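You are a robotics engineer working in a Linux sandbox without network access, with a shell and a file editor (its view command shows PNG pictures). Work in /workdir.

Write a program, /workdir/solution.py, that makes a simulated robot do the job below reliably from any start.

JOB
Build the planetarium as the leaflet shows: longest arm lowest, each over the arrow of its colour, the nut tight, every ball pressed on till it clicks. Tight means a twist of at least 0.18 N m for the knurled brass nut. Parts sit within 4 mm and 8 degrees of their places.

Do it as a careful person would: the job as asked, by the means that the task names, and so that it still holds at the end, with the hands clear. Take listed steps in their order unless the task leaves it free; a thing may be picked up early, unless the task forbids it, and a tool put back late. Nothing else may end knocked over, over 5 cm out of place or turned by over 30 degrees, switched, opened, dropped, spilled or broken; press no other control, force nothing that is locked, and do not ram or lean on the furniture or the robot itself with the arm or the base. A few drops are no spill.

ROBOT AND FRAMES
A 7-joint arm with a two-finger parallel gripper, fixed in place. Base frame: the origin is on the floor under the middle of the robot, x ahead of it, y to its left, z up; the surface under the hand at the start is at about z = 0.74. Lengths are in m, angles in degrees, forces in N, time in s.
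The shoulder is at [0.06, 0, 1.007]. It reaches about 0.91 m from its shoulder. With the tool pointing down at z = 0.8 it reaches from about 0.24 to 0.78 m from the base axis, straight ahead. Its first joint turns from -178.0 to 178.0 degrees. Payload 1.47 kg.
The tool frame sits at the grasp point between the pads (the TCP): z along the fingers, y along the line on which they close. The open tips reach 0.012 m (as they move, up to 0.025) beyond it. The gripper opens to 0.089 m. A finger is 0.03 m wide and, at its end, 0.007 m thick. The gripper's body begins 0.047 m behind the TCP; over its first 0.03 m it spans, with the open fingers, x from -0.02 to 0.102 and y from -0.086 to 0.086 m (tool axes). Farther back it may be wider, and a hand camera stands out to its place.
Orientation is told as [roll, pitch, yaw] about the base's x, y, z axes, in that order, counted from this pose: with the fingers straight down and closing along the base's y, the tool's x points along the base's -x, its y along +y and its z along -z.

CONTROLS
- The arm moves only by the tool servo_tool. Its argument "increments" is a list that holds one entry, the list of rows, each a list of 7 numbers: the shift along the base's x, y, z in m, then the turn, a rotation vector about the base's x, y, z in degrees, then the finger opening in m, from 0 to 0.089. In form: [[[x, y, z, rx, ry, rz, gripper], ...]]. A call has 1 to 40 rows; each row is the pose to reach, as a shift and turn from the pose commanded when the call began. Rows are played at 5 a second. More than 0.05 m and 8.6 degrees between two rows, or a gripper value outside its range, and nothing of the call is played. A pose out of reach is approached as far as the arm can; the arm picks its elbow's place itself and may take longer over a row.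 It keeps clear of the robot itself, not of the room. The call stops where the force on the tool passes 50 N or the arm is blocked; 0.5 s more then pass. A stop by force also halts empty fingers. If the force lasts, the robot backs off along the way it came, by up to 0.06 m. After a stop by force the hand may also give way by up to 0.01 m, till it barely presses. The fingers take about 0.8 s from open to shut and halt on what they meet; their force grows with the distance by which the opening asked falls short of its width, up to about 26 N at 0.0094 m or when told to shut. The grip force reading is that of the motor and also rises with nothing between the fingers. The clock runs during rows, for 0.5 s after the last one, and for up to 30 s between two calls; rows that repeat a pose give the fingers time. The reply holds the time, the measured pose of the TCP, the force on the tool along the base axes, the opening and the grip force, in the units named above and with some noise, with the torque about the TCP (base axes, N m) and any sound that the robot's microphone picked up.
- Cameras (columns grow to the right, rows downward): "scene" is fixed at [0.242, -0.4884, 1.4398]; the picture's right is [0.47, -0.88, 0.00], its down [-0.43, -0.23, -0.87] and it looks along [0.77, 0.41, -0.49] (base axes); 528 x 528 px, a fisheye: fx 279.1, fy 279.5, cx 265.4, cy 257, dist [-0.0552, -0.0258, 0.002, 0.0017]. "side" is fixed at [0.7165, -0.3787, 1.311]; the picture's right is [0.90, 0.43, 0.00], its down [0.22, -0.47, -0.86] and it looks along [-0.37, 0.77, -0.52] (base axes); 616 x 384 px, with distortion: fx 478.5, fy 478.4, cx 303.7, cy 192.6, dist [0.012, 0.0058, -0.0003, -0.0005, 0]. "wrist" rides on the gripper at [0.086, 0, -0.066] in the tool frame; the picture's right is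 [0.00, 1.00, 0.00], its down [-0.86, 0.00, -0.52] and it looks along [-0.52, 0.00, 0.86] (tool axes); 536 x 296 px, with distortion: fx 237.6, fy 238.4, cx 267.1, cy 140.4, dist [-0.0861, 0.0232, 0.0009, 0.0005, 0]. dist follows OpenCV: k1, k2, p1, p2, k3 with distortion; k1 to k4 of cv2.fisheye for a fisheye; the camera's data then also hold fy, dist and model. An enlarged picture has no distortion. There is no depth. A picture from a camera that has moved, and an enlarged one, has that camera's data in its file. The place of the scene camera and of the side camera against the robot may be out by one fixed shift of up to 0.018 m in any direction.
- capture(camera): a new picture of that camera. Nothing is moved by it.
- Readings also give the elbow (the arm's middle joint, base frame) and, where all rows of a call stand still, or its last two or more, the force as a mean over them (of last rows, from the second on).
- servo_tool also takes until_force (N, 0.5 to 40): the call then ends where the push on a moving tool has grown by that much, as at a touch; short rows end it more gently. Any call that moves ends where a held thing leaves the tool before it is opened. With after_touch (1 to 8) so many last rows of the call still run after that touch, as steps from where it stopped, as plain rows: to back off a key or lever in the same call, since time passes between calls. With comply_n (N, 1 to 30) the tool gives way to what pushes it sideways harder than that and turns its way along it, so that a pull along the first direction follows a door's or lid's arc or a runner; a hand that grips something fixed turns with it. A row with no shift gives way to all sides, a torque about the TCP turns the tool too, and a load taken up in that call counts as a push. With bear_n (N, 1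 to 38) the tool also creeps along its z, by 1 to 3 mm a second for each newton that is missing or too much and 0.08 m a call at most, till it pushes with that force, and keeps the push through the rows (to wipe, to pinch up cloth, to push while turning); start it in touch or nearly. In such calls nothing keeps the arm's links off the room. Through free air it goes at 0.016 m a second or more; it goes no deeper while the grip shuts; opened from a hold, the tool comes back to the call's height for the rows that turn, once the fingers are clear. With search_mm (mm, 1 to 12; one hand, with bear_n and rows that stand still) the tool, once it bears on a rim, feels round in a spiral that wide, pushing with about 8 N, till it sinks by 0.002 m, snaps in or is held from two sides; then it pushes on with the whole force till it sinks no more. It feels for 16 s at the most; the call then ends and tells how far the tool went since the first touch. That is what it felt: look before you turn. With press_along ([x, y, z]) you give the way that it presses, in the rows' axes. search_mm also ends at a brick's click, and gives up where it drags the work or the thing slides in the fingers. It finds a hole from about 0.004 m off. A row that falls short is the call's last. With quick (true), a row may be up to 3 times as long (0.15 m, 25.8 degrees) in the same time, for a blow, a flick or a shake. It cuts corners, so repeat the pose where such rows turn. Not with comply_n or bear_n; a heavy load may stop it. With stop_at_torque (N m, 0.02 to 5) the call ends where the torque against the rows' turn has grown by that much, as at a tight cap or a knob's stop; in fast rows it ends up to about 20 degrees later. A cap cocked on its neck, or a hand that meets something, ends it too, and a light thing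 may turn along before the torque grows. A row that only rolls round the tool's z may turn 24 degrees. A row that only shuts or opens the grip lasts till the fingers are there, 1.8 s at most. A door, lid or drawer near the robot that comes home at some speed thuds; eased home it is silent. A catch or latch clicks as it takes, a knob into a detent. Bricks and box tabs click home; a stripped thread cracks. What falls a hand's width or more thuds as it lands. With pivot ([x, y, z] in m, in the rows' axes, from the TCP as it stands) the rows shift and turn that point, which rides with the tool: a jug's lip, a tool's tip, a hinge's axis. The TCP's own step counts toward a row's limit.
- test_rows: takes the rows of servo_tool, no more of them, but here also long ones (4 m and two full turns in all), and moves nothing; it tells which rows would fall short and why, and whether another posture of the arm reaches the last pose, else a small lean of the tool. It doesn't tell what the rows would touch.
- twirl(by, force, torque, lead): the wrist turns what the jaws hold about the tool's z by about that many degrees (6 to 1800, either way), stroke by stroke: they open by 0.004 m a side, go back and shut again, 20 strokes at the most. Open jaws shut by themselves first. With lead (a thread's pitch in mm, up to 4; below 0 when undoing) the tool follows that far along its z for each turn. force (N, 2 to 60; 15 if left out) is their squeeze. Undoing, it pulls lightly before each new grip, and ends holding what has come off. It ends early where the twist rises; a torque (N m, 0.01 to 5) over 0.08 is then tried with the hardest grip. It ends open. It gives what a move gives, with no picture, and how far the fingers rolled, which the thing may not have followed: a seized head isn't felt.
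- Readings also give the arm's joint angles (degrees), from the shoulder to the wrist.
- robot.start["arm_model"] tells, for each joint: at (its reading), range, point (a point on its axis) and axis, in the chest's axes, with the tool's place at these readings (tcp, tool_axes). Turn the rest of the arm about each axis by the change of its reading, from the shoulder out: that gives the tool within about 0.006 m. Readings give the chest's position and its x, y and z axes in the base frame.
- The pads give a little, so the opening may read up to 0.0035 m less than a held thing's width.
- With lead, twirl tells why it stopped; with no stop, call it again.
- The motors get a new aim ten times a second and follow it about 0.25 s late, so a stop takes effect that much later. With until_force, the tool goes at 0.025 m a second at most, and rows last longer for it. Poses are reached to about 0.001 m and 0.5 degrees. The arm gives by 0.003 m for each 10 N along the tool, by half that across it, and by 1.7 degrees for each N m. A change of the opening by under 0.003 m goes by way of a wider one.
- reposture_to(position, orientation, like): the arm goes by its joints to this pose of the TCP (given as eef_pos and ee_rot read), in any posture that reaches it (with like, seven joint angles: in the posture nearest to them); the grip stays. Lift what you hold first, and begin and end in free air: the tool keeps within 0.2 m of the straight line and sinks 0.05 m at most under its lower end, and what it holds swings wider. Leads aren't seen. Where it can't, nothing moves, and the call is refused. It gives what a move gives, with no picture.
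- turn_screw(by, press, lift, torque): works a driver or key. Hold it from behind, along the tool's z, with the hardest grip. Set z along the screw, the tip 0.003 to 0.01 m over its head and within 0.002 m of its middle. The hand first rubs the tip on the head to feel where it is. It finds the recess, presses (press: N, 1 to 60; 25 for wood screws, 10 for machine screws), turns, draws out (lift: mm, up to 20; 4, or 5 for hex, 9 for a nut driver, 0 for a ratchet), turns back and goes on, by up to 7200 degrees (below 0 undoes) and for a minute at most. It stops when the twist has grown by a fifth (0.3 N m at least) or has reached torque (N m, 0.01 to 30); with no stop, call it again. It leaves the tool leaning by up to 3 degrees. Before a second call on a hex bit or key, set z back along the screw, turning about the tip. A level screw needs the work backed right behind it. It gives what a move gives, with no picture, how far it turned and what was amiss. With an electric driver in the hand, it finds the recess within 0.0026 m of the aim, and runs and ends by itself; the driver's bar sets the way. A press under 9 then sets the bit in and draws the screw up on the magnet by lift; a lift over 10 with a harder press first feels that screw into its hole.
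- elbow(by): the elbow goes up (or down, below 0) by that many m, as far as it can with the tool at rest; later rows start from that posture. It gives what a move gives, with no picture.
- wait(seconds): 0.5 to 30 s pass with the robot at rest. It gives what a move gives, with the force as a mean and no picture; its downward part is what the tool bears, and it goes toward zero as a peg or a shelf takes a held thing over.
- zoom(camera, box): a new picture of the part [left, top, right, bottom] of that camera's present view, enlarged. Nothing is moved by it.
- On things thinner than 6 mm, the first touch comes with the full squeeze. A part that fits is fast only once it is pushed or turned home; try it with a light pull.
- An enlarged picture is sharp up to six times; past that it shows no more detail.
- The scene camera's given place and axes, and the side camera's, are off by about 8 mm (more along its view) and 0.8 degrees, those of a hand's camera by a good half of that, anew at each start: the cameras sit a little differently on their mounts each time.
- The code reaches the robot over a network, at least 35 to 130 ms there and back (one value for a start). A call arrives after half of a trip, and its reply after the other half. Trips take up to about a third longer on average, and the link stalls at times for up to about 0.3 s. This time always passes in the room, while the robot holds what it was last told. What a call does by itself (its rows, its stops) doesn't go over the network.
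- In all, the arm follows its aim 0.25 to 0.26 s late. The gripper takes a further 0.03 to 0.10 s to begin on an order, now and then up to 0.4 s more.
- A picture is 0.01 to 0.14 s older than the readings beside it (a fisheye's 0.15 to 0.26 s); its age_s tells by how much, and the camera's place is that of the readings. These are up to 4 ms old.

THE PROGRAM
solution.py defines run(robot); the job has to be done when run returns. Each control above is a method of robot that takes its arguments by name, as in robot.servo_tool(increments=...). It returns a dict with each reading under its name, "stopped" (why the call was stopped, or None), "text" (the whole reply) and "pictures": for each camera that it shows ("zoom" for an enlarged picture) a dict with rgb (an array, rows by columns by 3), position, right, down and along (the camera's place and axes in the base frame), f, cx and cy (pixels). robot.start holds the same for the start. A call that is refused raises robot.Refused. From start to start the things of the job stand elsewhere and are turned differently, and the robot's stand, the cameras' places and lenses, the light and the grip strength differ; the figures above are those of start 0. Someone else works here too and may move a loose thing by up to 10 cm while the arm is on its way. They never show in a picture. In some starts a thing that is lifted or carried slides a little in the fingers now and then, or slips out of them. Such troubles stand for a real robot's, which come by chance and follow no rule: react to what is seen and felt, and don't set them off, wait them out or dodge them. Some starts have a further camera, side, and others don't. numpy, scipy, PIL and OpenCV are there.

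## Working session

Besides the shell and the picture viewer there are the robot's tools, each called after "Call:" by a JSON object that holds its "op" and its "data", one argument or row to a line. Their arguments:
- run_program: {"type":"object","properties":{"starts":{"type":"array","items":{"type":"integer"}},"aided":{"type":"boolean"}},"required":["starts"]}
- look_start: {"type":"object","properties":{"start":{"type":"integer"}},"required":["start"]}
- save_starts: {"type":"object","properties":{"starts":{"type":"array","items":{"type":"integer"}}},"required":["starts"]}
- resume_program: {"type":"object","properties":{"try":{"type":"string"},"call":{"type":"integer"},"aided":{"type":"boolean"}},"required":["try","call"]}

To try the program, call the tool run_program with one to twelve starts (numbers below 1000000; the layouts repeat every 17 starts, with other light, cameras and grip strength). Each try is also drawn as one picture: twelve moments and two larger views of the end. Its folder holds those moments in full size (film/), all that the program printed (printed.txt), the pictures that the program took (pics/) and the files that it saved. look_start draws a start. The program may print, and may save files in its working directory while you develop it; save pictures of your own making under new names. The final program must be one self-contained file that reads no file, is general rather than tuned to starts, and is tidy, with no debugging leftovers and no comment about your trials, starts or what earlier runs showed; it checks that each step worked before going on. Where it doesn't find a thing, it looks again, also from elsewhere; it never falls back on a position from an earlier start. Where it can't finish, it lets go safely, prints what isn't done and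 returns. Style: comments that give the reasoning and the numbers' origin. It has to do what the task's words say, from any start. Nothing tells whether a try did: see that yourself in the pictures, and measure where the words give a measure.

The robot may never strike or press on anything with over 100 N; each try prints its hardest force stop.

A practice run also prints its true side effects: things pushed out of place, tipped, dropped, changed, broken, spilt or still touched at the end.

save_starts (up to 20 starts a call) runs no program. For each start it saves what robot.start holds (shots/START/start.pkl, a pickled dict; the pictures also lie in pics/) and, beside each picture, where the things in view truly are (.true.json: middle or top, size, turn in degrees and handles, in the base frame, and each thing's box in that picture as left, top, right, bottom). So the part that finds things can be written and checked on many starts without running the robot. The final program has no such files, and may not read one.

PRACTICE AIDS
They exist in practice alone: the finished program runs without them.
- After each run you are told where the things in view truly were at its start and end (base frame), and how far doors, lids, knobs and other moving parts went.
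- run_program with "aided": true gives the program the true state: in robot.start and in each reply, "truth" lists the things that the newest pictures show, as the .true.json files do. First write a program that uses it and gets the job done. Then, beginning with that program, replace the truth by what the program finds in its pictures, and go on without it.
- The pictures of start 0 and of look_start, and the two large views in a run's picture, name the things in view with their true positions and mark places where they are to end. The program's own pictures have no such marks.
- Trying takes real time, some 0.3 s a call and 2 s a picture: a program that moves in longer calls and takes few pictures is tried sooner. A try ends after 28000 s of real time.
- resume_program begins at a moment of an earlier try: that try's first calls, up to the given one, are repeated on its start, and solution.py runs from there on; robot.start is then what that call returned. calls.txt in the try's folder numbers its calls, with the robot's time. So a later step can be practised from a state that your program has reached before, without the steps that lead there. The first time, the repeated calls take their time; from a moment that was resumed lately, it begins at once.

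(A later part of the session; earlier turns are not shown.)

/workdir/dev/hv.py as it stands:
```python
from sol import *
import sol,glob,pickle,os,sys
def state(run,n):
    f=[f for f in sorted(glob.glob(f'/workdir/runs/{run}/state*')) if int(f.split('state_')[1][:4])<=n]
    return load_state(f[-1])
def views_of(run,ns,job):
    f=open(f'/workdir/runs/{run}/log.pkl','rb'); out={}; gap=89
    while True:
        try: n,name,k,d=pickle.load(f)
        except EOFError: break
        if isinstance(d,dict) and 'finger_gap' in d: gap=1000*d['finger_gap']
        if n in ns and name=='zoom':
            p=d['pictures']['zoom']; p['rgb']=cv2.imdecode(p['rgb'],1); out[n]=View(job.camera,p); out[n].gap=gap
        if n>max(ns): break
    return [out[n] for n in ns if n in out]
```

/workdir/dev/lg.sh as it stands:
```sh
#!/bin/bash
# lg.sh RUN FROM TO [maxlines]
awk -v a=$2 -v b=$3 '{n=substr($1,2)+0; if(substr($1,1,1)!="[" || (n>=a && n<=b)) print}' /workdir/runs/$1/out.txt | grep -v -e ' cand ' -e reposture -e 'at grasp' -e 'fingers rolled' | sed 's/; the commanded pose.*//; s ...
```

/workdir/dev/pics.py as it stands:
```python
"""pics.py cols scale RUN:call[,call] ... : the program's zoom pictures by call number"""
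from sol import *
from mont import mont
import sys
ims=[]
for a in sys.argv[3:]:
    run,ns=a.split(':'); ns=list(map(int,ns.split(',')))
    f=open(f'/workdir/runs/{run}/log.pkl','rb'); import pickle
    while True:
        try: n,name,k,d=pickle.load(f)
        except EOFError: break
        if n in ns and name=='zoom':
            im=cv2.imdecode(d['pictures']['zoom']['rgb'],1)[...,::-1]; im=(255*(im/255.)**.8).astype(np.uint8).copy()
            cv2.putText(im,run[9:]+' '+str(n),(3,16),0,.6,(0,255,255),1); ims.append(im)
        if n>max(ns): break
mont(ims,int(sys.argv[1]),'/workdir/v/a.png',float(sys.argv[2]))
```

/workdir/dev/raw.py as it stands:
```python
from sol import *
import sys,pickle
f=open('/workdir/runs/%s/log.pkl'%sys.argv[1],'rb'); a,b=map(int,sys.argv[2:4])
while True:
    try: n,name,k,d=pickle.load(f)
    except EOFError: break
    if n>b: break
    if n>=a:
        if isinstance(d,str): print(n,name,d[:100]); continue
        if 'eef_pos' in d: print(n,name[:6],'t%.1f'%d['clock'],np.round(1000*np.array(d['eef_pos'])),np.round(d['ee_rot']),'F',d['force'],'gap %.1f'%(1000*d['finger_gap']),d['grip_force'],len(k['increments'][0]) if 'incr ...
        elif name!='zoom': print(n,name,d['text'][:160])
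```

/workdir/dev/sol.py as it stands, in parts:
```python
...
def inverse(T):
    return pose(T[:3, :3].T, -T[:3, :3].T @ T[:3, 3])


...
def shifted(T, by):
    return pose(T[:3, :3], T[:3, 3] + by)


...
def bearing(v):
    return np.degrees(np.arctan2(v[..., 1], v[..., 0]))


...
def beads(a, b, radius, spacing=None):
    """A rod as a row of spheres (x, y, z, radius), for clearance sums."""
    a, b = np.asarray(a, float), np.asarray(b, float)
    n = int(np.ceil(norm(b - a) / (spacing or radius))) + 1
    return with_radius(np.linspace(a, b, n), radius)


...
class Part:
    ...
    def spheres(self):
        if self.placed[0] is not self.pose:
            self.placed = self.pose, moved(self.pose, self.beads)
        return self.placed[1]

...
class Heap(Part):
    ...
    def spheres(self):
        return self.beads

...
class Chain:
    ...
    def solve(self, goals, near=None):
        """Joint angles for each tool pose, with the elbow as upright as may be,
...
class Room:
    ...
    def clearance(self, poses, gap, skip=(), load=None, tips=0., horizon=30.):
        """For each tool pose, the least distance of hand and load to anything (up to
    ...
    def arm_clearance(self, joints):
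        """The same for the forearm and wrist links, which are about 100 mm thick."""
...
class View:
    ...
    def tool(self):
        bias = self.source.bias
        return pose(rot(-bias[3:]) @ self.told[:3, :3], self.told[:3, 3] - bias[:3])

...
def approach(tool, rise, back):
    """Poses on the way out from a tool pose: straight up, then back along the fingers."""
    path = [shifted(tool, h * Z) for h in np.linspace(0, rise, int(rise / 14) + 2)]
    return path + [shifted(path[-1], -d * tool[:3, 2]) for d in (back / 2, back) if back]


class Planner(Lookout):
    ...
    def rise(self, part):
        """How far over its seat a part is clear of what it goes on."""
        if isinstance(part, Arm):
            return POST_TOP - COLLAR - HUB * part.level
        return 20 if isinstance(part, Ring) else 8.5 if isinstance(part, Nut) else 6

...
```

View /workdir/runs/024_start121/film.png

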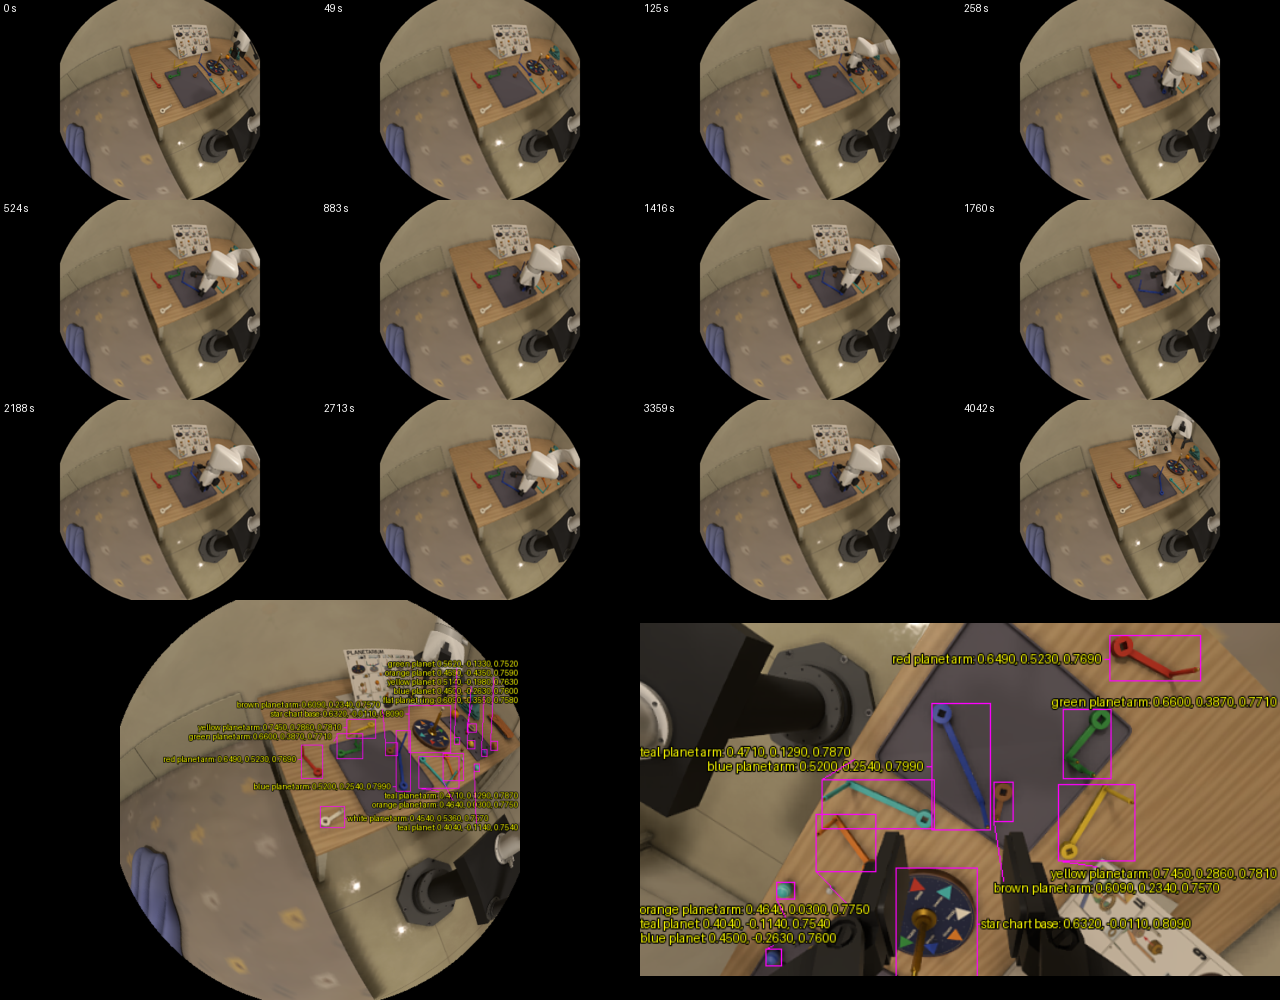

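```bash
cd /workdir/dev; cat > t1.py <<'E'
from hv import *
j=state('024_start121',76); part=j.parts[0]
sol.log=lambda *a:None
picks=j.picks(part); print(len(picks))
room,chain=j.room,j.hand.chain; print(chain.shoulder)
print({n:len(t.spheres()) for n,t in room.things.items() if t.pose is not None and isinstance(t,Heap)})
seat=j.seat(part)
for g in picks[:14]:
    grip=inverse(g.tool)@part.pose; tool=seat@inverse(grip)
    path=approach(tool,j.rise(part)+4,24)
    q,ok=chain.solve(path[0]); q2,ok2=chain.solve(shifted(path[-1],15*Z),q)
    cl=room.clearance(path,g.width,[part.name],tips=12,horizon=12)
    who=[n for n in room.things if n!=part.name and room.things[n].pose is not None and room.clearance(path,g.width+8,[m for m in room.things if m!=n],tips=12,horizon=12).min()<2.5]
    print('%.1f'%g.cost,g.width,'lean %.0f yaw %.0f'%(np.degrees(np.arcsin(tool[2,0])),bearing(-tool[:3,0])),ok,ok2,'%.1f'%cl.min(),room.arm_clearance(q),who)
print(j.cloths.beads.min(0) if len(j.cloths.beads) else None,j.cloths.beads.max(0) if len(j.cloths.beads) else None)
E
python3 t1.py; cat ../src/50_survey.py
```

```text
102
[  59.9   -0.1 1007. ]
{'cloths': 201, 'bumps': 0}
0.3 28 lean 0 yaw 135 [ True] [ True] -21.0 [113.4] ['post', 'cloths']
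0.3 28 lean 0 yaw 115 [ True] [ True] -21.0 [113.4] ['post', 'cloths']
0.5 28 lean -0 yaw -65 [ True] [ True] -21.0 [113.4] ['post', 'cloths']
0.5 28 lean 0 yaw 155 [ True] [ True] -21.0 [113.39] ['post', 'cloths']
1.0 10 lean 0 yaw 135 [ True] [ True] 12.0 [106.95] []
1.0 28 lean -0 yaw -45 [ True] [ True] -21.0 [113.4] ['post', 'cloths']
1.5 10 lean 0 yaw 135 [ True] [ True] -13.9 [106.3] ['post', 'cloths']
1.6 28 lean -0 yaw -25 [ True] [ True] -21.0 [113.39] ['post', 'cloths']
1.6 28 lean -15 yaw 135 [ True] [ True] -18.0 [113.1] ['post', 'cloths']
1.7 28 lean -15 yaw 115 [ True] [ True] -18.1 [114.18] ['post', 'cloths']
2.0 28 lean 15 yaw -85 [ True] [ True] -19.2 [115.57] ['post', 'cloths']
2.1 28 lean 15 yaw -65 [ True] [ True] -19.2 [114.18] ['post', 'cloths']
2.2 10 lean -0 yaw -45 [ True] [ True] -13.9 [106.3] ['post', 'cloths']
2.3 10 lean -0 yaw -45 [ True] [ True] -9.0 [104.11] ['post', 'cloths']
[ 476.06 -919.91  748.74    8.6 ] [806.06  55.09 765.15  25.  ]

# ------------------------------------------------------------------ finding things

def spot_chart(view, table, hiding=()):
    """A rough pose of the chart in a view, or None: eight bright spots in a ring,
    whose colours come in the arrows' order."""
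    scale, height = 3., table + CHART
    corner = view.on_plane(np.array([view.width / 2, view.height / 2]), height)[:2] - 600
    clear = view.depths(hiding) > 1e3
    rgb = view.plan(cv2.blur(view.rgb, (2, 2)), corner, (400, 400), scale, height)
    known = view.plan(clear.astype(np.float32), corner, (400, 400), scale, height)
    light = np.log(rgb.max(-1) + np.float32(10))
    offsets = grid(90, scale)
    ring = (np.abs(norm(offsets) - 66) < 7).astype(np.float32)
    ring /= ring.sum()
    wave = ring * np.exp(8j * np.radians(bearing(offsets)))
    wave -= ring * wave.sum()
    eightfold = cv2.filter2D(light, -1, wave.real) + 1j * cv2.filter2D(light, -1, wave.imag)
    score = (np.abs(eightfold) * (cv2.filter2D(known, -1, ring) > 0.7)).astype(np.float32)
    wanted = np.array([ARROW_HUE[colour] for colour in ARROWS])
    for column, row in peaks(score, 15, 4):
        yaw = np.angle(eightfold[row, column], deg=True) / 8
        spots = (column, row) + 66 / scale * heading(yaw + 45 * np.arange(8))[:, :2]
        hues = tone(sample(rgb, spots))[:, :2]
        shown = np.nonzero(sample(known, spots) > 0.5)[0]
        if score[row, column] < 0.08 or len(shown) < 6:
            continue
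        agreement = [np.corrcoef(*((h - h.mean(0)).ravel() for h in (hues[shown], wanted[shown - k])))[0, 1] for k in range(8)]
        if max(agreement) > 0.9:
            return pose(rot((yaw + 45 * np.argmax(agreement)) * Z), (*(corner + scale * np.array([column, row])), table))
    return None


class Scene:
    """The robot and what it knows of the table."""

    def __init__(self, robot):
        self.hand = Hand(robot)
        self.camera = Camera(self.hand)
        self.chart = Chart()
        self.room = Room(self.hand, self.chart)
        self.post = Post(self.chart)
        self.arms = {colour: Arm(colour) for colour in ARMS}
        self.balls = {colour: Ball(colour) for colour in RADIUS}
        self.nut, self.ring = Nut(), Ring()
        self.parts = [*self.arms.values(), self.nut, *self.balls.values(), self.ring]      # in the leaflet's order
        self.cloths, self.bumps = Heap(1), Heap(0)      # bumps are what the fingers have met unforeseen
        self.room.things = {thing.name: thing for thing in [self.chart, self.post] + self.parts}
        self.room.things.update(cloths=self.cloths, bumps=self.bumps)

    def azimuth(self, point):
        return bearing(point - self.hand.chain.shoulder)

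    def overhead(self, azimuth, out=520, height=420):
        """A pose high over the table with the camera turned sideways, so that the picture's
        width spans the arm's reach and its upper half, clear of the fingers, looks straight down."""
        spot = self.hand.chain.shoulder * (1, 1, 0) + out * heading(azimuth) + self.room.table * Z
        side = 90 if self.hand.joints[6] > 0 else -90
        return self.camera.viewpoint(spot, height, azimuth + side, 16, up=15)

    def find_chart(self):
        """Look for the base from high up, first where it was last seen."""
        first = self.azimuth((self.hand.pose if self.chart.pose is None else self.chart.pose)[:3, 3])
        held = [part for part in self.parts if part.grip is not None]
        for turn in (None, 0, 12, -12, 25, 50, 75, -25, -50, -75, 100, -100):
            if turn is None or self.room.travel(self.overhead(first + turn)):
                T = spot_chart(self.camera.take(), self.room.table, held)
                if T is not None:
                    return self.move_model(T)
        raise Trouble("the star chart was not found")

    def move_model(self, T):
        """The base is found at a new pose; what is built on it has gone along."""
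        for part in self.parts:
            if part.seated:
                part.pose = T @ inverse(self.chart.pose) @ part.pose
        self.chart.pose = T

    def calibrate(self):
        """Measure how the camera really sits on the hand, along with the chart's pose.
        The views differ in side, slant, distance and the chart's place in the picture,
        so that no error of the one can pass for an error of the other."""
        chart, camera = self.chart, self.camera
        camera.mount = MOUNT
        stations = [(25, -25, 300, 6, -10), (40, -8, 400, 15, 25), (60, -28, 380, 3, 22),
                    (80, 25, 300, 14, -24), (90, -20, 300, 6, -20), (100, 40, 380, 14, 25),
                    (120, 8, 270, 10, 15), (145, 25, 380, 15, -25), (165, 42, 330, 14, 15)]
        middle, side, views = apply(chart.pose, CHART * Z), np.sign(self.hand.joints[6] + 1e-3), []
        for turn, lean, distance, up, right in stations:
            yaw = self.azimuth(middle) + side * turn
            if any(self.room.travel(camera.viewpoint(middle, distance, yaw, k * lean, up, side * right), rest=3)
                   for k in (1, 0.6)):
                views.append(camera.frame(apply(chart.pose, circle(85, CHART)), 15))
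        rough = [spot_chart(view, self.room.table) for view in views]
        if sum(T is not None for T in rough) < 5:
            return False
        start = [T for T in rough if T is not None][-1]
        start[:3, 3] = np.median([T[:3, 3] for T in rough if T is not None], 0)
        chart.pose = start
        for slack in (10, 3):
            T, mount = chart.pose, camera.mount
            x, share = match_edges(chart, views, lambda x, view: inverse(view.tool @ nudged(mount, x[6:])) @ nudged(T, x),
                                   (20, 20, 20, 0.01, 0.01, 5, 8, 8, 8, 2, 2, 2), slack, [self.post])
            chart.pose, camera.mount = nudged(T, x), nudged(mount, x[6:])
        log("calibrated", share, chart.pose[:3, 3], bearing(chart.pose[:3, 0]), (camera.mount - MOUNT)[:3, 3])
        if share < 0.9:     # someone may have moved the base meanwhile
            return False
        self.room.table = chart.pose[2, 3]
        self.balance(views)
        return True

    def sweep(self, azimuths, **where):
        """Pictures of the table, two side by side from each station."""
        now = self.azimuth(self.hand.pose[:3, 3])
        views = []
        for azimuth in sorted(azimuths, reverse=bool(now > np.mean(azimuths))):
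            if self.room.travel(self.overhead(azimuth, **where), OPEN):
                views += [self.camera.take(np.array(box) * np.tile(self.camera.size, 2))
                          for box in ((0, 0, 0.54, 0.54), (0.46, 0, 1, 0.54))]
        return views

    def balance(self, views):
        """Gains that bring the arrows to their listed hues."""
        spots = apply(self.chart.pose, [heading(45. * k) * 66 + circle(3, CHART, n=8) for k in range(8)])
        seen = np.array([np.median(sample(view.rgb, view.pixels(spots)), 1) for view in views]) + 4
        wanted = np.array([shares(ARROW_HUE[colour]) for colour in ARROWS])
        ratios = np.log(wanted / seen).reshape(-1, 3)
        self.camera.balance = np.exp(np.median(ratios - ratios.mean(1, keepdims=True), 0))

    def rebalance(self, plan):
        """The light on the chart may differ a little from that on the table, so the trays have the last word."""
        for tray in self.room.trays:
            seen = np.median(plan.tones[plan.region(apply(tray.pose, 0.8 * tray.marks[0])) & plan.known], 0)
            log("slate", seen, "wood", plan.wood)
            self.camera.balance = self.camera.balance * (shares(SLATE) / shares(seen)) ** (1 / len(self.room.trays))

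    def map_fixtures(self, plan):
        """Enter the trays with their pegs, the leaflet and the cloths."""
        room, tones, views = self.room, plan.tones, plan.views
        wood = likeness(tones, plan.wood, 1.2) > 0.4
        light = tones[..., 2] - np.median(tones[..., 2][wood & plan.known])
        slate = (likeness(tones, SLATE, 1.2) > 0.45) & (light > -10) & (light < 1) & (tones[..., 1] > 27.8)
        paper = (tones[..., 0] < 40.5) & (light > -1.5) & ~slate
        pegs = [(x, y) for x in (-102, -34, 34, 102) for y in (-70, 0, 70)]
        for tray in (Tray("peg tray", 230, pegs), Tray("plain tray", 270, [])):
            T, agreement = plan.rectangle(slate, wood, tray.half)
            log(tray.name, agreement)
            if agreement > 0.55:
                tray.pose, share = fit(tray, shifted(T, room.table * Z), views, (8, 8, 0.01, 0.01, 0.01, 3), 8)
                log(tray.pose[:3, 3], bearing(tray.pose[:3, 0]), share)
                room.things[tray.name] = tray
                room.trays.append(tray)
                slate &= ~plan.region(apply(tray.pose, tray.marks[0]))
        leaflet = Leaflet()
        T, agreement = plan.rectangle(paper, wood & ~paper, np.array([212, 55]), open_side=True)
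        log("leaflet", agreement)
        if agreement > 0.5:
            T = shifted(T, room.table * Z - 55 * T[:3, 1])
            leaflet.pose, share = fit(leaflet, T, views, (10, 10, 0.01, 0.01, 0.01, 3), 14, axes=T[:3, :3])
            log(leaflet.pose[:3, 3], bearing(leaflet.pose[:3, 0]), rotvec(T[:3, :3].T @ leaflet.pose[:3, :3]), share)
            room.things[leaflet.name] = leaflet
        # Any other large coloured patch is taken for a heap of cloth, up to 50 mm high.
        coloured = (norm(tones[..., :2] - plan.wood) > 9.5) & (norm(tones[..., :2] - SLATE) > 7)
        for outline in plan.patches(coloured, 14, 50, 8000):
            depth = cv2.distanceTransform(plan.region(outline).astype(np.uint8), cv2.DIST_L2, 3)[::10, ::10] * plan.scale
            rows, columns = np.nonzero(depth > 8)
            radii = np.minimum(depth[rows, columns], 25)
            middles = plan.places(10 * np.column_stack([columns, rows]), room.table) + radii[:, None] * Z
            self.cloths.enter(np.column_stack([middles, radii]))

    def merge(self, views):
        """A map of what the views show of the table, within the arm's reach."""
        shoulder = self.hand.chain.shoulder
        middles = [self.azimuth(view.eye[:3, 3]) for view in views]
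        sector = np.vstack([shoulder + r * heading(np.linspace(min(middles) - 20, max(middles) + 20, 30))
                            for r in (150, 950)])
        tall = [thing for thing in self.room.things.values() if thing.seated or isinstance(thing, Leaflet)]
        return Map(views, self.room.table + 11, sector.min(0), sector.max(0), tall)

    def whole_table(self):
        """The parts lie within 65 degrees of the base, as seen from the shoulder."""
        return self.azimuth(self.chart.pose[:3, 3]) + np.arange(-70, 71, 14)

    def map_table(self):
        views = self.sweep(self.whole_table())
        plan = self.merge(views)
        self.map_fixtures(plan)
        self.rebalance(plan)
        plan = self.merge(views)
        self.locate(self.parts, plan)
        # A part can be set down for a new grip on bare wood or well inside a tray. The floor
        # has the wood's hue too, so only what lies between things on the table counts.
        standing = [thing.spheres()[:, :2] for thing in self.room.things.values()
                    if thing.pose is not None and (thing not in self.parts or thing.merit > 0.5)]
        standing += [apply(tray.pose, tray.marks[0])[:, :2] for tray in self.room.trays]
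        level = plan.region(cv2.convexHull(np.vstack(standing).astype(np.float32))[:, 0])
        level &= (likeness(plan.tones, plan.wood, 1.5) > 0.3) & plan.known
        level = cv2.blur(level.astype(np.float32), (50, 50)) > 0.8
        for tray in self.room.trays:
            level &= ~plan.region(apply(tray.pose, tray.marks[0] * (*(1 + 35 / tray.half), 1)))
            level |= plan.region(apply(tray.pose, tray.marks[0] * (*(1 - 40 / tray.half), 1)))
        self.spots = plan.places(14 * np.argwhere(level[::14, ::14])[:, ::-1])
        self.spots[:, 2] = self.room.ground(self.spots)
        self.room.fog = 0
        keep(self, views)

    def lying(self, part, place, yaw=0.):
        """The pose of a part that rests at a place."""
        lift = part.radius + 1.5 if isinstance(part, Ball) else 10 * (isinstance(part, Ring) and not part.tumbled)
        return pose(rot(yaw * Z), (*place[:2], self.room.ground(place) + lift))

    def candidates(self, part, plan, ground, allowed):
        """(merit, pose) for the places in a map where the part's edges can be fitted."""
        found = []
        for score, place in plan.discs(part, ground, allowed, 4):
            yaw, beam = plan.beam(part, place) if isinstance(part, Arm) else (0, 1)
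            views = plan.witnesses(place)[:2]
            if beam < 0.3 or not views or any(merit > 1.15 * score ** 0.4 for merit, _ in found):
                continue
            # What stands higher than the map's plane is drawn shifted in it.
            height = self.lying(part, place)[2, 3] + part.top[1]
            place = views[0].on_plane(views[0].pixels(np.array([*place[:2], plan.height])), height)
            T = snap(part, self.lying(part, place, yaw), views[0], 0.4 * part.top[0] + 4)
            T, share = fit(part, T, views, (4, 4, 1.5, 0.3, 0.3, 4 * isinstance(part, Arm) + 0.1), 2)
            log("   cand", part.name, T[:3, 3], share, score, beam)
            found.append((share * score ** 0.4, T))
        return found

    def locate(self, parts, plan, thresholds=(0.5, 0.2)):
        """Give each of the parts its best place in the map, no place twice, and its other
        places as leads. Returns the parts that found no place; they keep their poses."""
        ground = likeness(plan.tones, plan.wood, 1.3) > 0.35
        for tray in self.room.trays:
            ground |= plan.region(apply(tray.pose, tray.marks[0] * (1.03, 1.03, 1)))
        allowed = cv2.blur((ground & plan.known).astype(np.float32), (50, 50)) > 0.25
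        allowed &= cv2.erode(plan.known.astype(np.uint8), np.ones((7, 7), np.uint8)) > 0
        pegs = np.vstack([np.empty((0, 4))] + [tray.spheres() for tray in self.room.trays])
        for thing in self.room.things.values():
            if thing.pose is not None and thing.merit > 0.4 and not (thing in parts or thing in self.room.trays):
                allowed &= ~plan.footprint(thing.spheres()[thing.spheres()[:, 2] < self.room.table + 30], 1)
        # The second round looks again for those whose likeliest places were all other things.
        parts = list(parts)
        for least in thresholds:
            found = []
            for part in parts:
                part.oriented = True        # most balls stand upright
                barred = part.ruled_out if isinstance(part, Ring) else np.vstack([part.ruled_out, pegs])
                found += [(merit, part, T) for merit, T in
                          self.candidates(part, plan, ground, allowed & ~plan.footprint(barred, 0)) if merit > 0.2]
            # A small part's outline may fit some piece of a large one, so size counts too.
            for merit, part, T in sorted(found, key=lambda e: -50 * e[0] - e[1].length - e[1].top[0]):
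                if not sample(allowed.astype(np.uint8), plan.pixels(T[:3, 3]), cv2.INTER_NEAREST):
                    continue
                if part not in parts:
                    part.leads.append(T)
                    log("lead", part.name, merit, T[:3, 3])
                elif merit > least:
                    part.pose, part.merit, part.leads = T, merit, []
                    parts.remove(part)
                    log("found", part.name, T[:3, 3], bearing(T[:3, 0]), merit)
                    if merit > 0.4:
                        allowed &= ~plan.footprint(part.spheres(), 3)
        return parts
```

```bash
cd /workdir/dev; python3 raw.py 024_start113 556 561 | cut -c1-420; python3 pics.py 3 0.8 024_start113:543,544,547,550,553,557; dev=1; cd ..; dev/lg.sh 024_start113 556 800 400 160 | grep -E "plan|lower|TROUBLE"
```

```text
556 servo_ t1040.5 [ 353. -159.  816.] [  -0.   20. -125.] F [-0.3, 1.0, 0.2] gap 61.8 0.1 6  
558 servo_ t1042.3 [ 353. -158.  796.] [  -0.   20. -125.] F [0.3, -0.6, -0.8] gap 61.8 0.0 4  
559 servo_ t1044.0 [ 354. -158.  782.] [  -0.   20. -125.] F [-0.5, -0.6, 1.3] gap 61.8 0.2 7 stopped in row 5: the force on the tool changed by 
560 servo_ t1045.1 [ 353. -159.  798.] [   0.   20. -125.] F [-0.5, 0.2, 0.1] gap 61.8 0.2 3  
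561 wait t1046.7 [ 353. -159.  798.] [   0.   20. -125.] F [0.0, 0.8, -0.2] gap 61.8 0.0   
[559 1044s] lower [0.55 0.14 6.71] [-0.5 -0.6 1.3]
[560 1045s] TROUBLE sun the fingers met something on the way down
[564 1051s] review ['orange planet']
[575 1069s] TROUBLE sun there is no room for the fingers round it
[579 1080s] review ['orange planet']
[594 1117s] plan sun True 0.33 0.33 48 62.0 42 [0. -0. 12.92] lean 20.0
[601 1137s] lower [1.59 -0.36 7.07] [-0.3 -0.2 0.9]
[602 1138s] TROUBLE sun the fingers met something on the way down
[606 1144s] review ['orange planet']
[618 1164s] TROUBLE sun there is no room for the fingers round it
[622 1174s] review ['orange planet']
[632 1196s] plan sun True 0.33 0.33 48 62.0 42 [0. -0. 12.92] lean 20.0
[639 1214s] lower [1.06 0.33 6.98] [0.1 0. 1.4]
[640 1215s] TROUBLE sun the fingers met something on the way down
[644 1220s] review ['orange planet']
[655 1240s] TROUBLE sun there is no room for the fingers round it
[659 1251s] review ['orange planet']
[669 1272s] plan sun True 0.33 0.33 48 62.0 42 [0. 0. 12.92] lean 20.0
[675 1289s] lower [1.36 -0.31 6.71] [0.5 0.1 0.8]
[676 1290s] TROUBLE sun the fingers met something on the way down
[680 1295s] review ['orange planet']
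[691 1315s] TROUBLE sun there is no room for the fingers round it
[696 1325s] review ['orange planet']
[710 1355s] plan sun True 0.33 0.33 48 62.0 42 [0. 0. 12.92] lean 20.0
[718 1374s] lower [1.58 -0.67 6.67] [-0.6 -0.1 1.8]
[719 1375s] TROUBLE sun the fingers met something on the way down
[723 1380s] review ['orange planet']
[734 1400s] TROUBLE sun there is no room for the fingers round it
[738 1411s] review ['orange planet']
[756 1457s] plan sun True 0.33 0.33 48 62.0 42 [0. 0. 12.92] lean 20.0
[761 1476s] lower [1.13 -1.69 6.41] [0.5 -0.7 0.8]
[762 1478s] TROUBLE sun the fingers met something on the way down
[767 1484s] review ['orange planet']
[778 1505s] TROUBLE sun there is no room for the fingers round it
```

View /workdir/v/a.png

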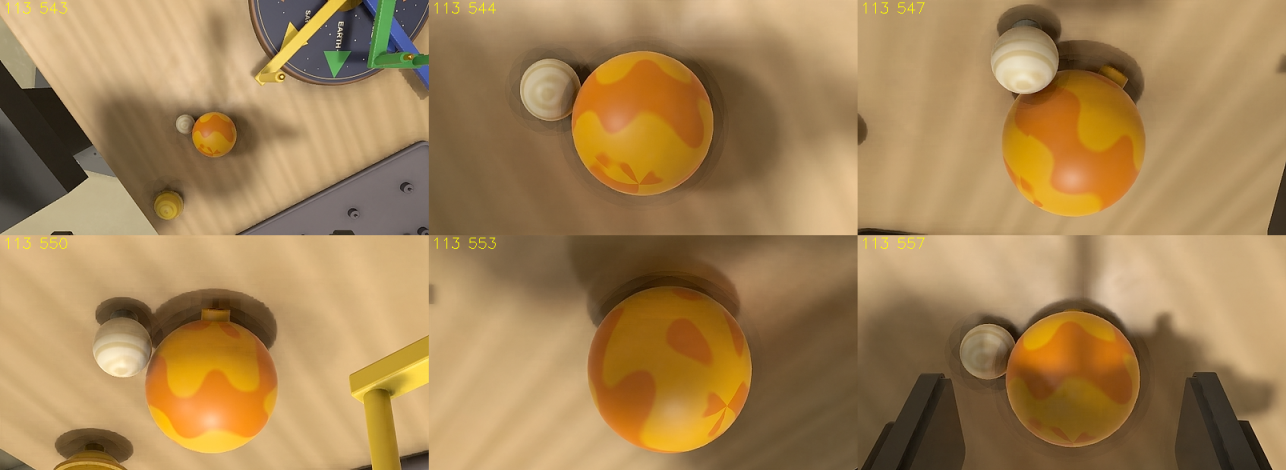

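```bash
cd /workdir; grep -E "white planet|orange planet|moon|slate" runs/024_start113/out.txt | head -40 | cut -c1-170; cat src/45_map.py
```

```text
[93 90s] slate [37.86 29.97 44.6 ] wood [43.45 22.9 ]
[93 90s] slate [37.62 30.19 46.4 ] wood [43.45 22.9 ]
[93 90s]    cand white planet [686.12  61.39 752.37] 0.44 0.4 1
[93 90s]    cand white planet [222.17  51.32 752.32] 0.19 0.4 1
[93 90s]    cand moon [394.71 294.09 754.37] 0.6 0.5 1
[93 90s]    cand moon [683.97  68.47 748.33] 0.52 0.5 1
[93 90s]    cand moon [441.64 302.87 754.28] 0.47 0.41 1
[93 90s]    cand moon [ 323.96 -845.31  748.31] 0.52 0.41 1
[93 90s]    cand orange planet [292.56 -78.64 760.89] 0.35 0.45 1
[93 90s]    cand orange planet [ 315.74 -553.48  760.58] 0.57 0.43 1
[93 90s]    cand orange planet [ 271.48 -204.71  760.79] 0.53 0.36 1
[93 90s]    cand orange planet [ 560.5  -894.08  760.82] 0.38 0.33 1
[93 90s]    cand white planet [686.12  61.39 752.37] 0.44 0.4 1
[93 90s]    cand white planet [222.17  51.32 752.32] 0.19 0.4 1
[93 90s]    cand moon [394.71 294.09 754.37] 0.6 0.5 1
[93 90s]    cand moon [683.97  68.47 748.33] 0.52 0.5 1
[93 90s]    cand moon [441.64 302.87 754.28] 0.47 0.41 1
[93 90s]    cand moon [ 323.96 -845.31  748.31] 0.52 0.41 1
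[93 90s]    cand orange planet [ 315.74 -553.48  760.58] 0.57 0.43 1
[93 90s]    cand orange planet [ 560.5  -894.08  760.82] 0.38 0.33 1
[93 90s]    cand orange planet [ 331.72 -530.8   760.8 ] 0.28 0.3 1
[93 90s]    cand orange planet [268.18  -4.06 760.73] 0.35 0.28 1
[93 90s] found orange planet [ 315.74 -553.48  760.58] -0.0 0.41
[93 90s] lead orange planet 0.25 [ 560.5  -894.08  760.82]
[93 90s] found moon [394.71 294.09 754.37] 0.0 0.46
[93 90s] lead moon 0.39 [683.97  68.47 748.33]
[93 90s] lead moon 0.36 [ 323.96 -845.31  748.31]
[93 90s] lead moon 0.33 [441.64 302.87 754.28]
[97 114s] fenced moon 324.1 False
[97 114s] fenced orange planet 404.64 False
[100 122s] review ['white arm', 'white planet', 'orange planet']
[100 122s]    cand white planet [393.63 292.57 758.41] 0.73 0.32 1
[100 122s]    cand orange planet [600.69 236.56 760.67] 0.31 0.34 1
[100 122s]    cand orange planet [623.79 242.39 760.84] 0.36 0.33 1
[100 122s]    cand orange planet [593.55 193.35 760.65] 0.37 0.29 1
[100 122s]    cand orange planet [730.9  220.18 760.81] 0.05 0.28 1
[128 176s] review ['white arm', 'white planet', 'orange planet']
[128 176s]    cand white planet [686.6   67.52 752.3 ] 0.54 0.38 1
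[128 176s]    cand white planet [713.    64.56 752.27] 0.44 0.23 1
[128 176s]    cand orange planet [881.72 102.6  760.66] 0.22 0.33 1

# ------------------------------------------------------------------ maps of the table

def tone(rgb, balance=1.):
    """Hue and, as a third value, brightness on a scale where like steps are alike in weight."""
    rgb = np.asarray(rgb, np.float32) * np.float32(balance) + 4
    total = rgb.sum(-1)
    return np.stack([100 * rgb[..., 0] / total, 100 * rgb[..., 2] / total, 8 * np.log(total)], -1)


def shares(hue):
    return np.array([hue[0], 100 - hue[0] - hue[1], hue[1]])


def likeness(tones, hue, spread=1.):
    """0 to 1 for how well tones match a hue or a range of hues. Sheen pales a colour,
    so more is allowed that way."""
    ends = np.float32(hue).reshape(-1, 2)
    span, away = ends[-1] - ends[0], ends.mean(0) - np.float32(PAPER) + 1e-3
    off, along = tones[..., :2] - ends[0], unit(away)
    if span.any():
        off -= np.clip(off @ span / (span @ span), 0, 1)[..., None] * span
    paler = off @ along / float(1.7 + 0.17 * norm(away))
    aside = off @ (along[::-1] * np.float32((1, -1))) / float(1.5 + 0.05 * norm(away))
    return np.exp(-(paler ** 2 + aside ** 2) / (2 * spread ** 2))


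def distinct(a, b):
    """0 to 1 for how clearly two tones differ."""
    square = ((a - b) ** 2).sum(-1)
    return square / (square + 9)


def grid(radius, scale):
    span = np.arange(-int(radius / scale), int(radius / scale) + 1) * scale
    return np.stack(np.meshgrid(span, span), -1).astype(np.float32)


def slid(image, step):
    """The image that holds, at each pixel, the value found one step (columns, rows) away."""
    return cv2.warpAffine(image, np.column_stack([np.eye(2), step]), image.shape[1::-1],
                          flags=cv2.INTER_LINEAR | cv2.WARP_INVERSE_MAP)


def peaks(score, spacing, count):
    """(column, row) of the highest local maxima."""
    rows, columns = np.nonzero((score > 0) & (score >= cv2.dilate(score, np.ones((spacing, spacing), np.uint8))))
    best = np.argsort(-score[rows, columns])[:count]
    return np.column_stack([columns[best], rows[best]])


class Map:
    """Views merged into one picture from above, true to scale at the height where
    hubs and small balls lie."""

    def __init__(self, views, height, low, high, hiding=(), scale=1.5):
        self.views, self.contrasts = views, None
        self.corner, self.scale, self.height = np.array(low[:2], float), scale, height
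        shape = tuple(int(n) for n in (np.subtract(high, low)[1::-1] / scale))
        total, weights = np.zeros(shape + (3,), np.float32), np.zeros(shape, np.float32)
        for view in views:
            # Each view counts most in its middle, and not at all where the table is hidden.
            clear = np.pad(view.depths(hiding) > 1e3, 1).astype(np.uint8)
            weight = (cv2.distanceTransform(clear, cv2.DIST_L2, 3)[1:-1, 1:-1] / 100) ** 3
            shrink = scale * view.f / (view.eye[2, 3] - height)
            rgb = cv2.GaussianBlur(view.rgb, (0, 0), shrink / 2.5) if shrink > 1.5 else view.rgb
            weight = view.plan(weight, self.corner, shape, scale, height)
            total += weight[..., None] * view.plan(rgb, self.corner, shape, scale, height)
            weights += weight
        self.known = weights > 1e-4
        total /= np.maximum(weights, 1e-4)[..., None]
        self.tones = tone(cv2.GaussianBlur(total, (0, 0), 0.7), views[0].source.balance)
        # The wood's hue shifts with its sheen, so it is taken from the map itself.
        self.wood = np.median(np.vstack([self.tones[(likeness(self.tones, WOOD, 1.5) > 0.3) & self.known, :2], WOOD]), 0)

    def pixels(self, points):
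        return (np.asarray(points)[..., :2] - self.corner) / self.scale

    def places(self, pixels, z=0.):
        xy = self.corner + self.scale * np.asarray(pixels, float)
        return np.concatenate([xy, np.full(xy.shape[:-1] + (1,), z)], -1)

    def witnesses(self, place):
        """The views that show a place on the map, the most squarely first."""
        point = np.array([*place[:2], self.height])
        margin = {view: np.minimum(view.pixels(point), (view.width, view.height) - view.pixels(point)).min()
                  for view in self.views}
        return sorted((view for view in self.views if margin[view] > 12), key=margin.get, reverse=True)

    def patches(self, mask, closing, opening, least):
        """Outlines of the large regions of a mask, in mm; closing and opening in mm, least in mm^2."""
        mask = (mask & self.known).astype(np.uint8)
        for how, size in ((cv2.MORPH_OPEN, 4), (cv2.MORPH_CLOSE, closing), (cv2.MORPH_OPEN, opening)):
            mask = cv2.morphologyEx(mask, how, (norm(grid(size / 2, self.scale)) <= size / 2).astype(np.uint8))
        outlines = [self.places(c[:, 0])[:, :2].astype(np.float32)
                    for c in cv2.findContours(mask, cv2.RETR_EXTERNAL, cv2.CHAIN_APPROX_SIMPLE)[0]]
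        return sorted((c for c in outlines if cv2.contourArea(c) > least), key=cv2.contourArea, reverse=True)

    def rectangle(self, inside, outside, half, open_side=False):
        """The pose of the rectangle that best has the one mask in it and the other round it
        (but for its +y side, if that is open), and the mean agreement, up to 1."""
        coarse = 6.
        inside, outside = (cv2.resize((mask & self.known).astype(np.float32), None, None, self.scale / coarse,
                                      self.scale / coarse, cv2.INTER_AREA) for mask in (inside, outside))
        offsets = grid(norm(half) + 30, coarse)
        best = (0, None)
        for yaw in range(0, 360 if open_side else 180, 3):
            local = offsets @ rot(yaw * Z)[:2, :2].astype(np.float32)
            depth = (half - np.abs(local)).min(-1)
            within = ((depth > 0) & (depth < 50)).astype(np.float32)
            band = ((depth <= 0) & (depth > -20) & ~(open_side & (local[..., 1] > half[1]))).astype(np.float32)
            score = (cv2.filter2D(inside - outside / 2, -1, within / within.sum(), borderType=cv2.BORDER_CONSTANT)
                     + cv2.filter2D(outside - inside / 2, -1, band / band.sum(), borderType=cv2.BORDER_CONSTANT)) / 2
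            _, value, _, spot = cv2.minMaxLoc(score)
            if value > best[0]:
                best = value, pose(rot(yaw * Z), self.places((np.add(spot, 0.5) * coarse / self.scale) - 0.5))
        return best[::-1]

    def region(self, polygon):
        mask = np.zeros(self.known.shape, np.uint8)
        return cv2.fillPoly(mask, [self.pixels(polygon).round().astype(np.int32)], 1) > 0

    def edges(self):
        """For six directions, how clearly the tone changes over 4 mm that way."""
        if self.contrasts is None:
            steps = 2.2 / self.scale * heading(np.arange(0, 180, 30))[:, :2]
            self.contrasts = [distinct(slid(self.tones, step), slid(self.tones, -step)) for step in steps]
        return self.contrasts

    def footprint(self, spheres, margin):
        mask = np.zeros(self.known.shape, np.uint8)
        for (column, row), radius in zip(self.pixels(spheres).round().astype(int), spheres[:, 3]):
            cv2.circle(mask, (int(column), int(row)), int((radius + margin) / self.scale), 1, -1)
        return mask > 0

    def discs(self, part, ground, allowed, count):
        """The likeliest places of a round thing of the part's hue and size, with their scores.
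        ground masks what such a thing may stand on, allowed where its middle may be."""
        radius = part.top[0]
        if isinstance(part, Ball):      # seen aslant and from nearer, a ball covers more of the map
            radius *= 1.03 + radius / 400
        hole = part.hole + 1 if part.hole else 0
        distance = norm(grid(radius, self.scale))
        kernel = ((distance >= hole) & (distance <= 0.85 * radius)).astype(np.float32)
        match = cv2.filter2D(likeness(self.tones, part.hue, 1.1), -1, kernel / kernel.sum())
        steps = (radius / self.scale * heading(np.arange(0, 360, 30))[:, :2]).round()
        rim = sum(slid(self.edges()[k % 6], step) for k, step in enumerate(steps)) / 12
        score = rim * np.sqrt(np.maximum(match, 0)) * allowed
        found = []
        for column, row in peaks(score, int(radius / self.scale) | 1, 6 * count):
            place = self.places((column, row))
            inner = sample(self.tones, self.pixels(place + circle((hole + 1.4 * radius) / 2.2, n=16)))
            round_about = self.pixels(place + circle(radius + 6, n=16))
            stands_out = distinct(inner[:, None], sample(self.tones, round_about)).mean()
            standing = sample(ground.astype(np.float32), round_about).mean()
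            found.append((score[row, column] * match[row, column] ** 0.5 * stands_out * min(1, 0.1 + 1.4 * standing), place))
        found.sort(key=lambda entry: -entry[0])
        return [entry for entry in found[:count] if entry[0] > max(0.04, 0.3 * found[0][0])]

    def beam(self, arm, hub):
        """The direction in which a beam of the arm's hue and length leaves a hub, and how clear it is."""
        yaws = np.arange(0, 360, 1.5)
        middle = hub + np.arange(18, arm.length, 3.)[:, None, None] * heading(yaws)
        on, left, right = (sample(self.tones, self.pixels(middle + d * heading(yaws + 90))) for d in (0, 9, -9))
        score = (likeness(on, arm.hue, 1.6) ** 0.5 * np.minimum(distinct(on, left), distinct(on, right))).mean(0)
        score = ndimage.gaussian_filter1d(score, 1, mode="wrap")
        return yaws[score.argmax()], score.max()
```

```bash
cd /workdir; dev/lg.sh 024_start115 0 999 900 170 | grep -v -e "parking" -e "guess" -e fenced -e "found [^g]" -e " lead [^g]" > /tmp/l.txt; grep -n "stuck" /tmp/l.txt; head -100 /tmp/l.txt
```

```text
57:[146 301s] TROUBLE blue arm it stuck on the post
72:[165 330s] TROUBLE blue arm it stuck on the post
88:[184 362s] TROUBLE blue arm it stuck on the post
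[18 22s] no IK for [805.23 -10.35 970.58]
[18 22s] no IK for [801.36 54.26 1005.99]
[27 34s] calibrated 0.98 [643.3 135.2 740.89] 88.29 [-6.57 -2.7 -2.13]
[72 70s] peg tray 0.91
[72 70s] [527.52 -135.43 740.89] 0.01 0.74
[72 70s] plain tray 0.89
[72 70s] [528.29 454.28 740.89] -0.01 0.81
[72 70s] leaflet 0.81
[72 70s] [777.65 228.99 740.89] -95.93 [-0. 0. 0.07] 0.83
[72 70s] slate [37.04 31.24 44.9] wood [43.38 23.1]
[72 70s] slate [36.92 31.39 44.29] wood [43.38 23.1]
[72 70s] found green arm [781.77 510.97 740.46] -166.78 0.88
[72 70s] found green planet [469.66 233.14 753.19] -0.0 0.62
[76 91s] chart 1.0 [643.6 135.09 740.89] [0.31 -0.11 0.] [-0. -0. 0.06]
[79 110s] review ['orange planet']
[80 110s] confirm blue arm 0.95 [503.07 342.5 747.54] [-0.3 0.37 -0.06] [-0.05 -0.04 -0.06]
[80 110s] plan blue arm False 13.84 0.0 28 42.0 42 [0.01 0. 25.97] lean -0.0
[83 124s] confirm blue arm 0.98 [503.32 341.68 747.2] [0.24 -0.82 -0.34] [0.01 -0. -0.08]
[83 124s] confirm blue arm 0.95 [503.28 342.15 746.4] [-0.04 0.47 -0.79] [-0.16 -0.09 0.09]
[86 129s] lower [0.57 0.37 0.42] [0.32 0.17 -0.13]
[89 133s] shut 28.0 [0.09 -0.19 -0.01]
[91 136s] grip blue arm 0.77 [-0.01 0.14 24.23] [-0.1 0.18 -1.57] [0.02 1.24 -0.02] 28.0
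[96 176s] stopped in row 7: force
[96 176s] lower [0.03 -0.01 2.93] [0.2 -0.1 -1.]
[101 183s] chart 0.99 [642.66 135.14 740.89] [-0.95 0.05 0.] [-0. 0. -0.1]
[101 183s] review ['orange planet']
[102 183s] confirm blue arm 0.95 [412.53 270.24 741.6] [0.54 -1.26 -0.28] [0. 0.04 -0.15]
[102 183s] plan blue arm False 16.1 0.01 28 42.0 42 [-0.01 0. 25.97] lean 0.0
[105 196s] confirm blue arm 0.92 [412.91 269.46 741.42] [0.38 -0.77 -0.18] [-0. -0. 0.08]
[105 196s] confirm blue arm 0.96 [412.45 270.27 740.99] [-0.45 0.81 -0.43] [-0.01 0.04 -0.08]
[107 199s] lower [-0.12 -0.44 -0.66] [-0.44 -0.26 -0.01]
[108 201s] shut 28.0 [0.04 0. 0.35]
[110 204s] grip blue arm 0.76 [-0.34 -0.05 24.91] [-0.09 -0.07 -0.6] [0.03 -0.48 -0.07] 28.0
[114 237s] stopped in row 6: force
[114 237s] lower [-0.2 -0.43 3.87] [0.2 0.1 0.9]
[119 244s] review ['orange planet']
[120 244s] confirm blue arm 0.95 [411.79 271.02 741.59] [0.04 -0.05 -0.2] [-0. 0.01 0.18]
[120 244s] plan blue arm True 15.37 5.8 10 18.0 42 [33.87 0. 38.78] lean 15.0
[123 258s] confirm blue arm 0.94 [411.59 271.04 741.28] [-0.2 0.02 -0.31] [0.02 0.01 0.02]
[123 258s] confirm blue arm 0.93 [411.62 271.06 740.92] [0.04 0.01 -0.36] [0.04 0.01 0.02]
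[126 263s] lower [0.37 -0.31 -0.06] [0.19 0.02 0.1]
[127 265s] shut 10.1 [0.03 0.02 0.16]
[132 277s] grip blue arm 0.79 [34.31 0.04 38.71] [-0.22 0.05 -0.1] [-0.03 0.36 0.15] 10.1
[133 277s] chart 1.0 [643.3 135.31 740.89] [0.65 0.17 -0.] [0. -0. 0.09]
[135 280s] over seat [0.3 0.1 107.86] 0.07
[136 282s] stopped in row 6: force
[136 282s] lower [0.3 0.6 94.46] [0.1 0.1 0.7]
[137 284s] rubbed [-0.68 0.69 -9.27] [-3.2 -0.2 -0.2]
[139 287s] stopped in row 4: force
[139 287s] lower [-0.9 -1.4 79.16] [0. 0.5 -2.1]
[140 289s] rubbed [0.42 0.06 -0.3] [-4.3 -2.6 2.4]
[141 292s] rubbed [-0.01 0.53 -1.08] [2. -2.3 2.6]
[142 294s] rubbed [0.01 0.12 -1.35] [2.1 -0.2 3.4]
[143 296s] rubbed [-0.16 0.32 -2.6] [-3.2 -0.3 4.3]
[145 298s] stopped in row 3: force
[145 298s] lower [-1.3 -0.9 74.66] [1.9 -1.6 -0.4]
[146 301s] TROUBLE blue arm it stuck on the post
[150 305s] grip blue arm 0.83 [35.17 0.03 34.6] [-0.23 -0.02 -4.19] [-0.05 0.56 0.33] 10.1
[151 305s] chart 1.0 [643.05 134.74 740.89] [-0.25 -0.57 -0.] [0. -0. -0.23]
[154 310s] over seat [-0.29 0.13 108.84] 0.43
[155 312s] stopped in row 6: force
[155 312s] lower [-0.09 0.83 95.24] [1. 0.2 -1.]
[156 314s] rubbed [-0.41 0.91 -5.93] [-3.7 0.1 0.5]
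[158 316s] stopped in row 4: force
[158 316s] lower [-0.5 -1.2 82.64] [-0.8 -0.5 -1.4]
[159 319s] rubbed [0.01 -0.16 -0.38] [-2.4 -2.5 4.]
[160 321s] rubbed [-0.03 0.11 -0.65] [0.5 -2.1 1.8]
[161 324s] rubbed [-0.24 0.13 -1.17] [2.1 0.8 2.1]
[162 326s] rubbed [-0.26 0.27 -1.95] [-1.2 -0.8 3.2]
[164 328s] stopped in row 2: force
[164 328s] lower [-0.5 -0.6 79.34] [1.8 -0.3 -0.4]
[165 330s] TROUBLE blue arm it stuck on the post
[169 335s] grip blue arm 0.77 [35.45 -0.01 33.06] [-0.1 -0.04 -1.56] [-0.01 0.37 0.12] 10.1
[170 335s] chart 1.0 [642.31 134.36 740.88] [-0.74 -0.38 -0.] [0. -0. -0.54]
[172 338s] over seat [-0.13 -0.29 108.82] 0.37
[173 340s] stopped in row 6: force
[173 340s] lower [-0.13 0.71 96.52] [-1.2 0.3 -0.2]
[174 342s] rubbed [-0.39 0.22 -0.73] [-3.2 0.1 3.2]
[175 345s] rubbed [-0.59 0.61 -8.15] [-0.6 1.4 0.4]
[177 347s] stopped in row 3: force
[177 347s] lower [1. 0.4 83.62] [-0.7 2.1 -0.7]
[178 349s] rubbed [0.13 0. -0.11] [-1.2 -1. 2.4]
[179 352s] rubbed [0.03 0.04 -1.03] [1.8 -1.2 0.1]
[180 354s] rubbed [-0.12 0.07 -1.55] [2.2 0.5 4.]
[181 357s] rubbed [-0.08 0.02 -2.38] [-1.6 -0.7 4.6]
[183 359s] stopped in row 5: force
[183 359s] lower [-0.5 -0.5 66.02] [2.6 -0.3 -3.1]
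[184 362s] TROUBLE blue arm it stuck on the post
[186 364s] grip blue arm 0.81 [35.39 0.02 33.18] [-0.03 0.02 0.13] [0.03 0.28 -0.01] 10.1
[190 401s] lower [0.06 0.74 3.15] [0.56 -0.39 2.83]
[195 409s] review ['orange planet']
[196 409s] confirm blue arm 0.94 [475.41 145.25 744.36] [0.44 -1.07 -0.09] [-0.03 0.03 0.31]
[196 409s] plan blue arm True 10.59 1.01 10 24.0 42 [46.97 0. 26.08] lean 0.0
[199 421s] confirm blue arm 0.69 [475.43 143.89 744.04] [0.02 -1.37 -0.32] [-0.01 0.02 -0.14]
[199 421s] confirm blue arm 0.84 [475.38 144.72 743.44] [-0.05 0.83 -0.61] [-0.02 -0.02 0.13]
[203 427s] lower [0.23 0.25 -1.59] [0.01 0.21 0.11]
[205 429s] shut 9.8 [0.14 -0.14 -0.09]
[209 436s] grip blue arm 0.66 [47.14 0.09 27.25] [-0.18 0.08 1.65] [-0.01 0.36 0.26] 9.8
[210 436s] chart 1.0 [642.26 134.07 740.88] [-0.05 -0.29 -0.] [0. 0. 0.]
[213 441s] over seat [-0.27 -0.16 108.92] 0.24
```

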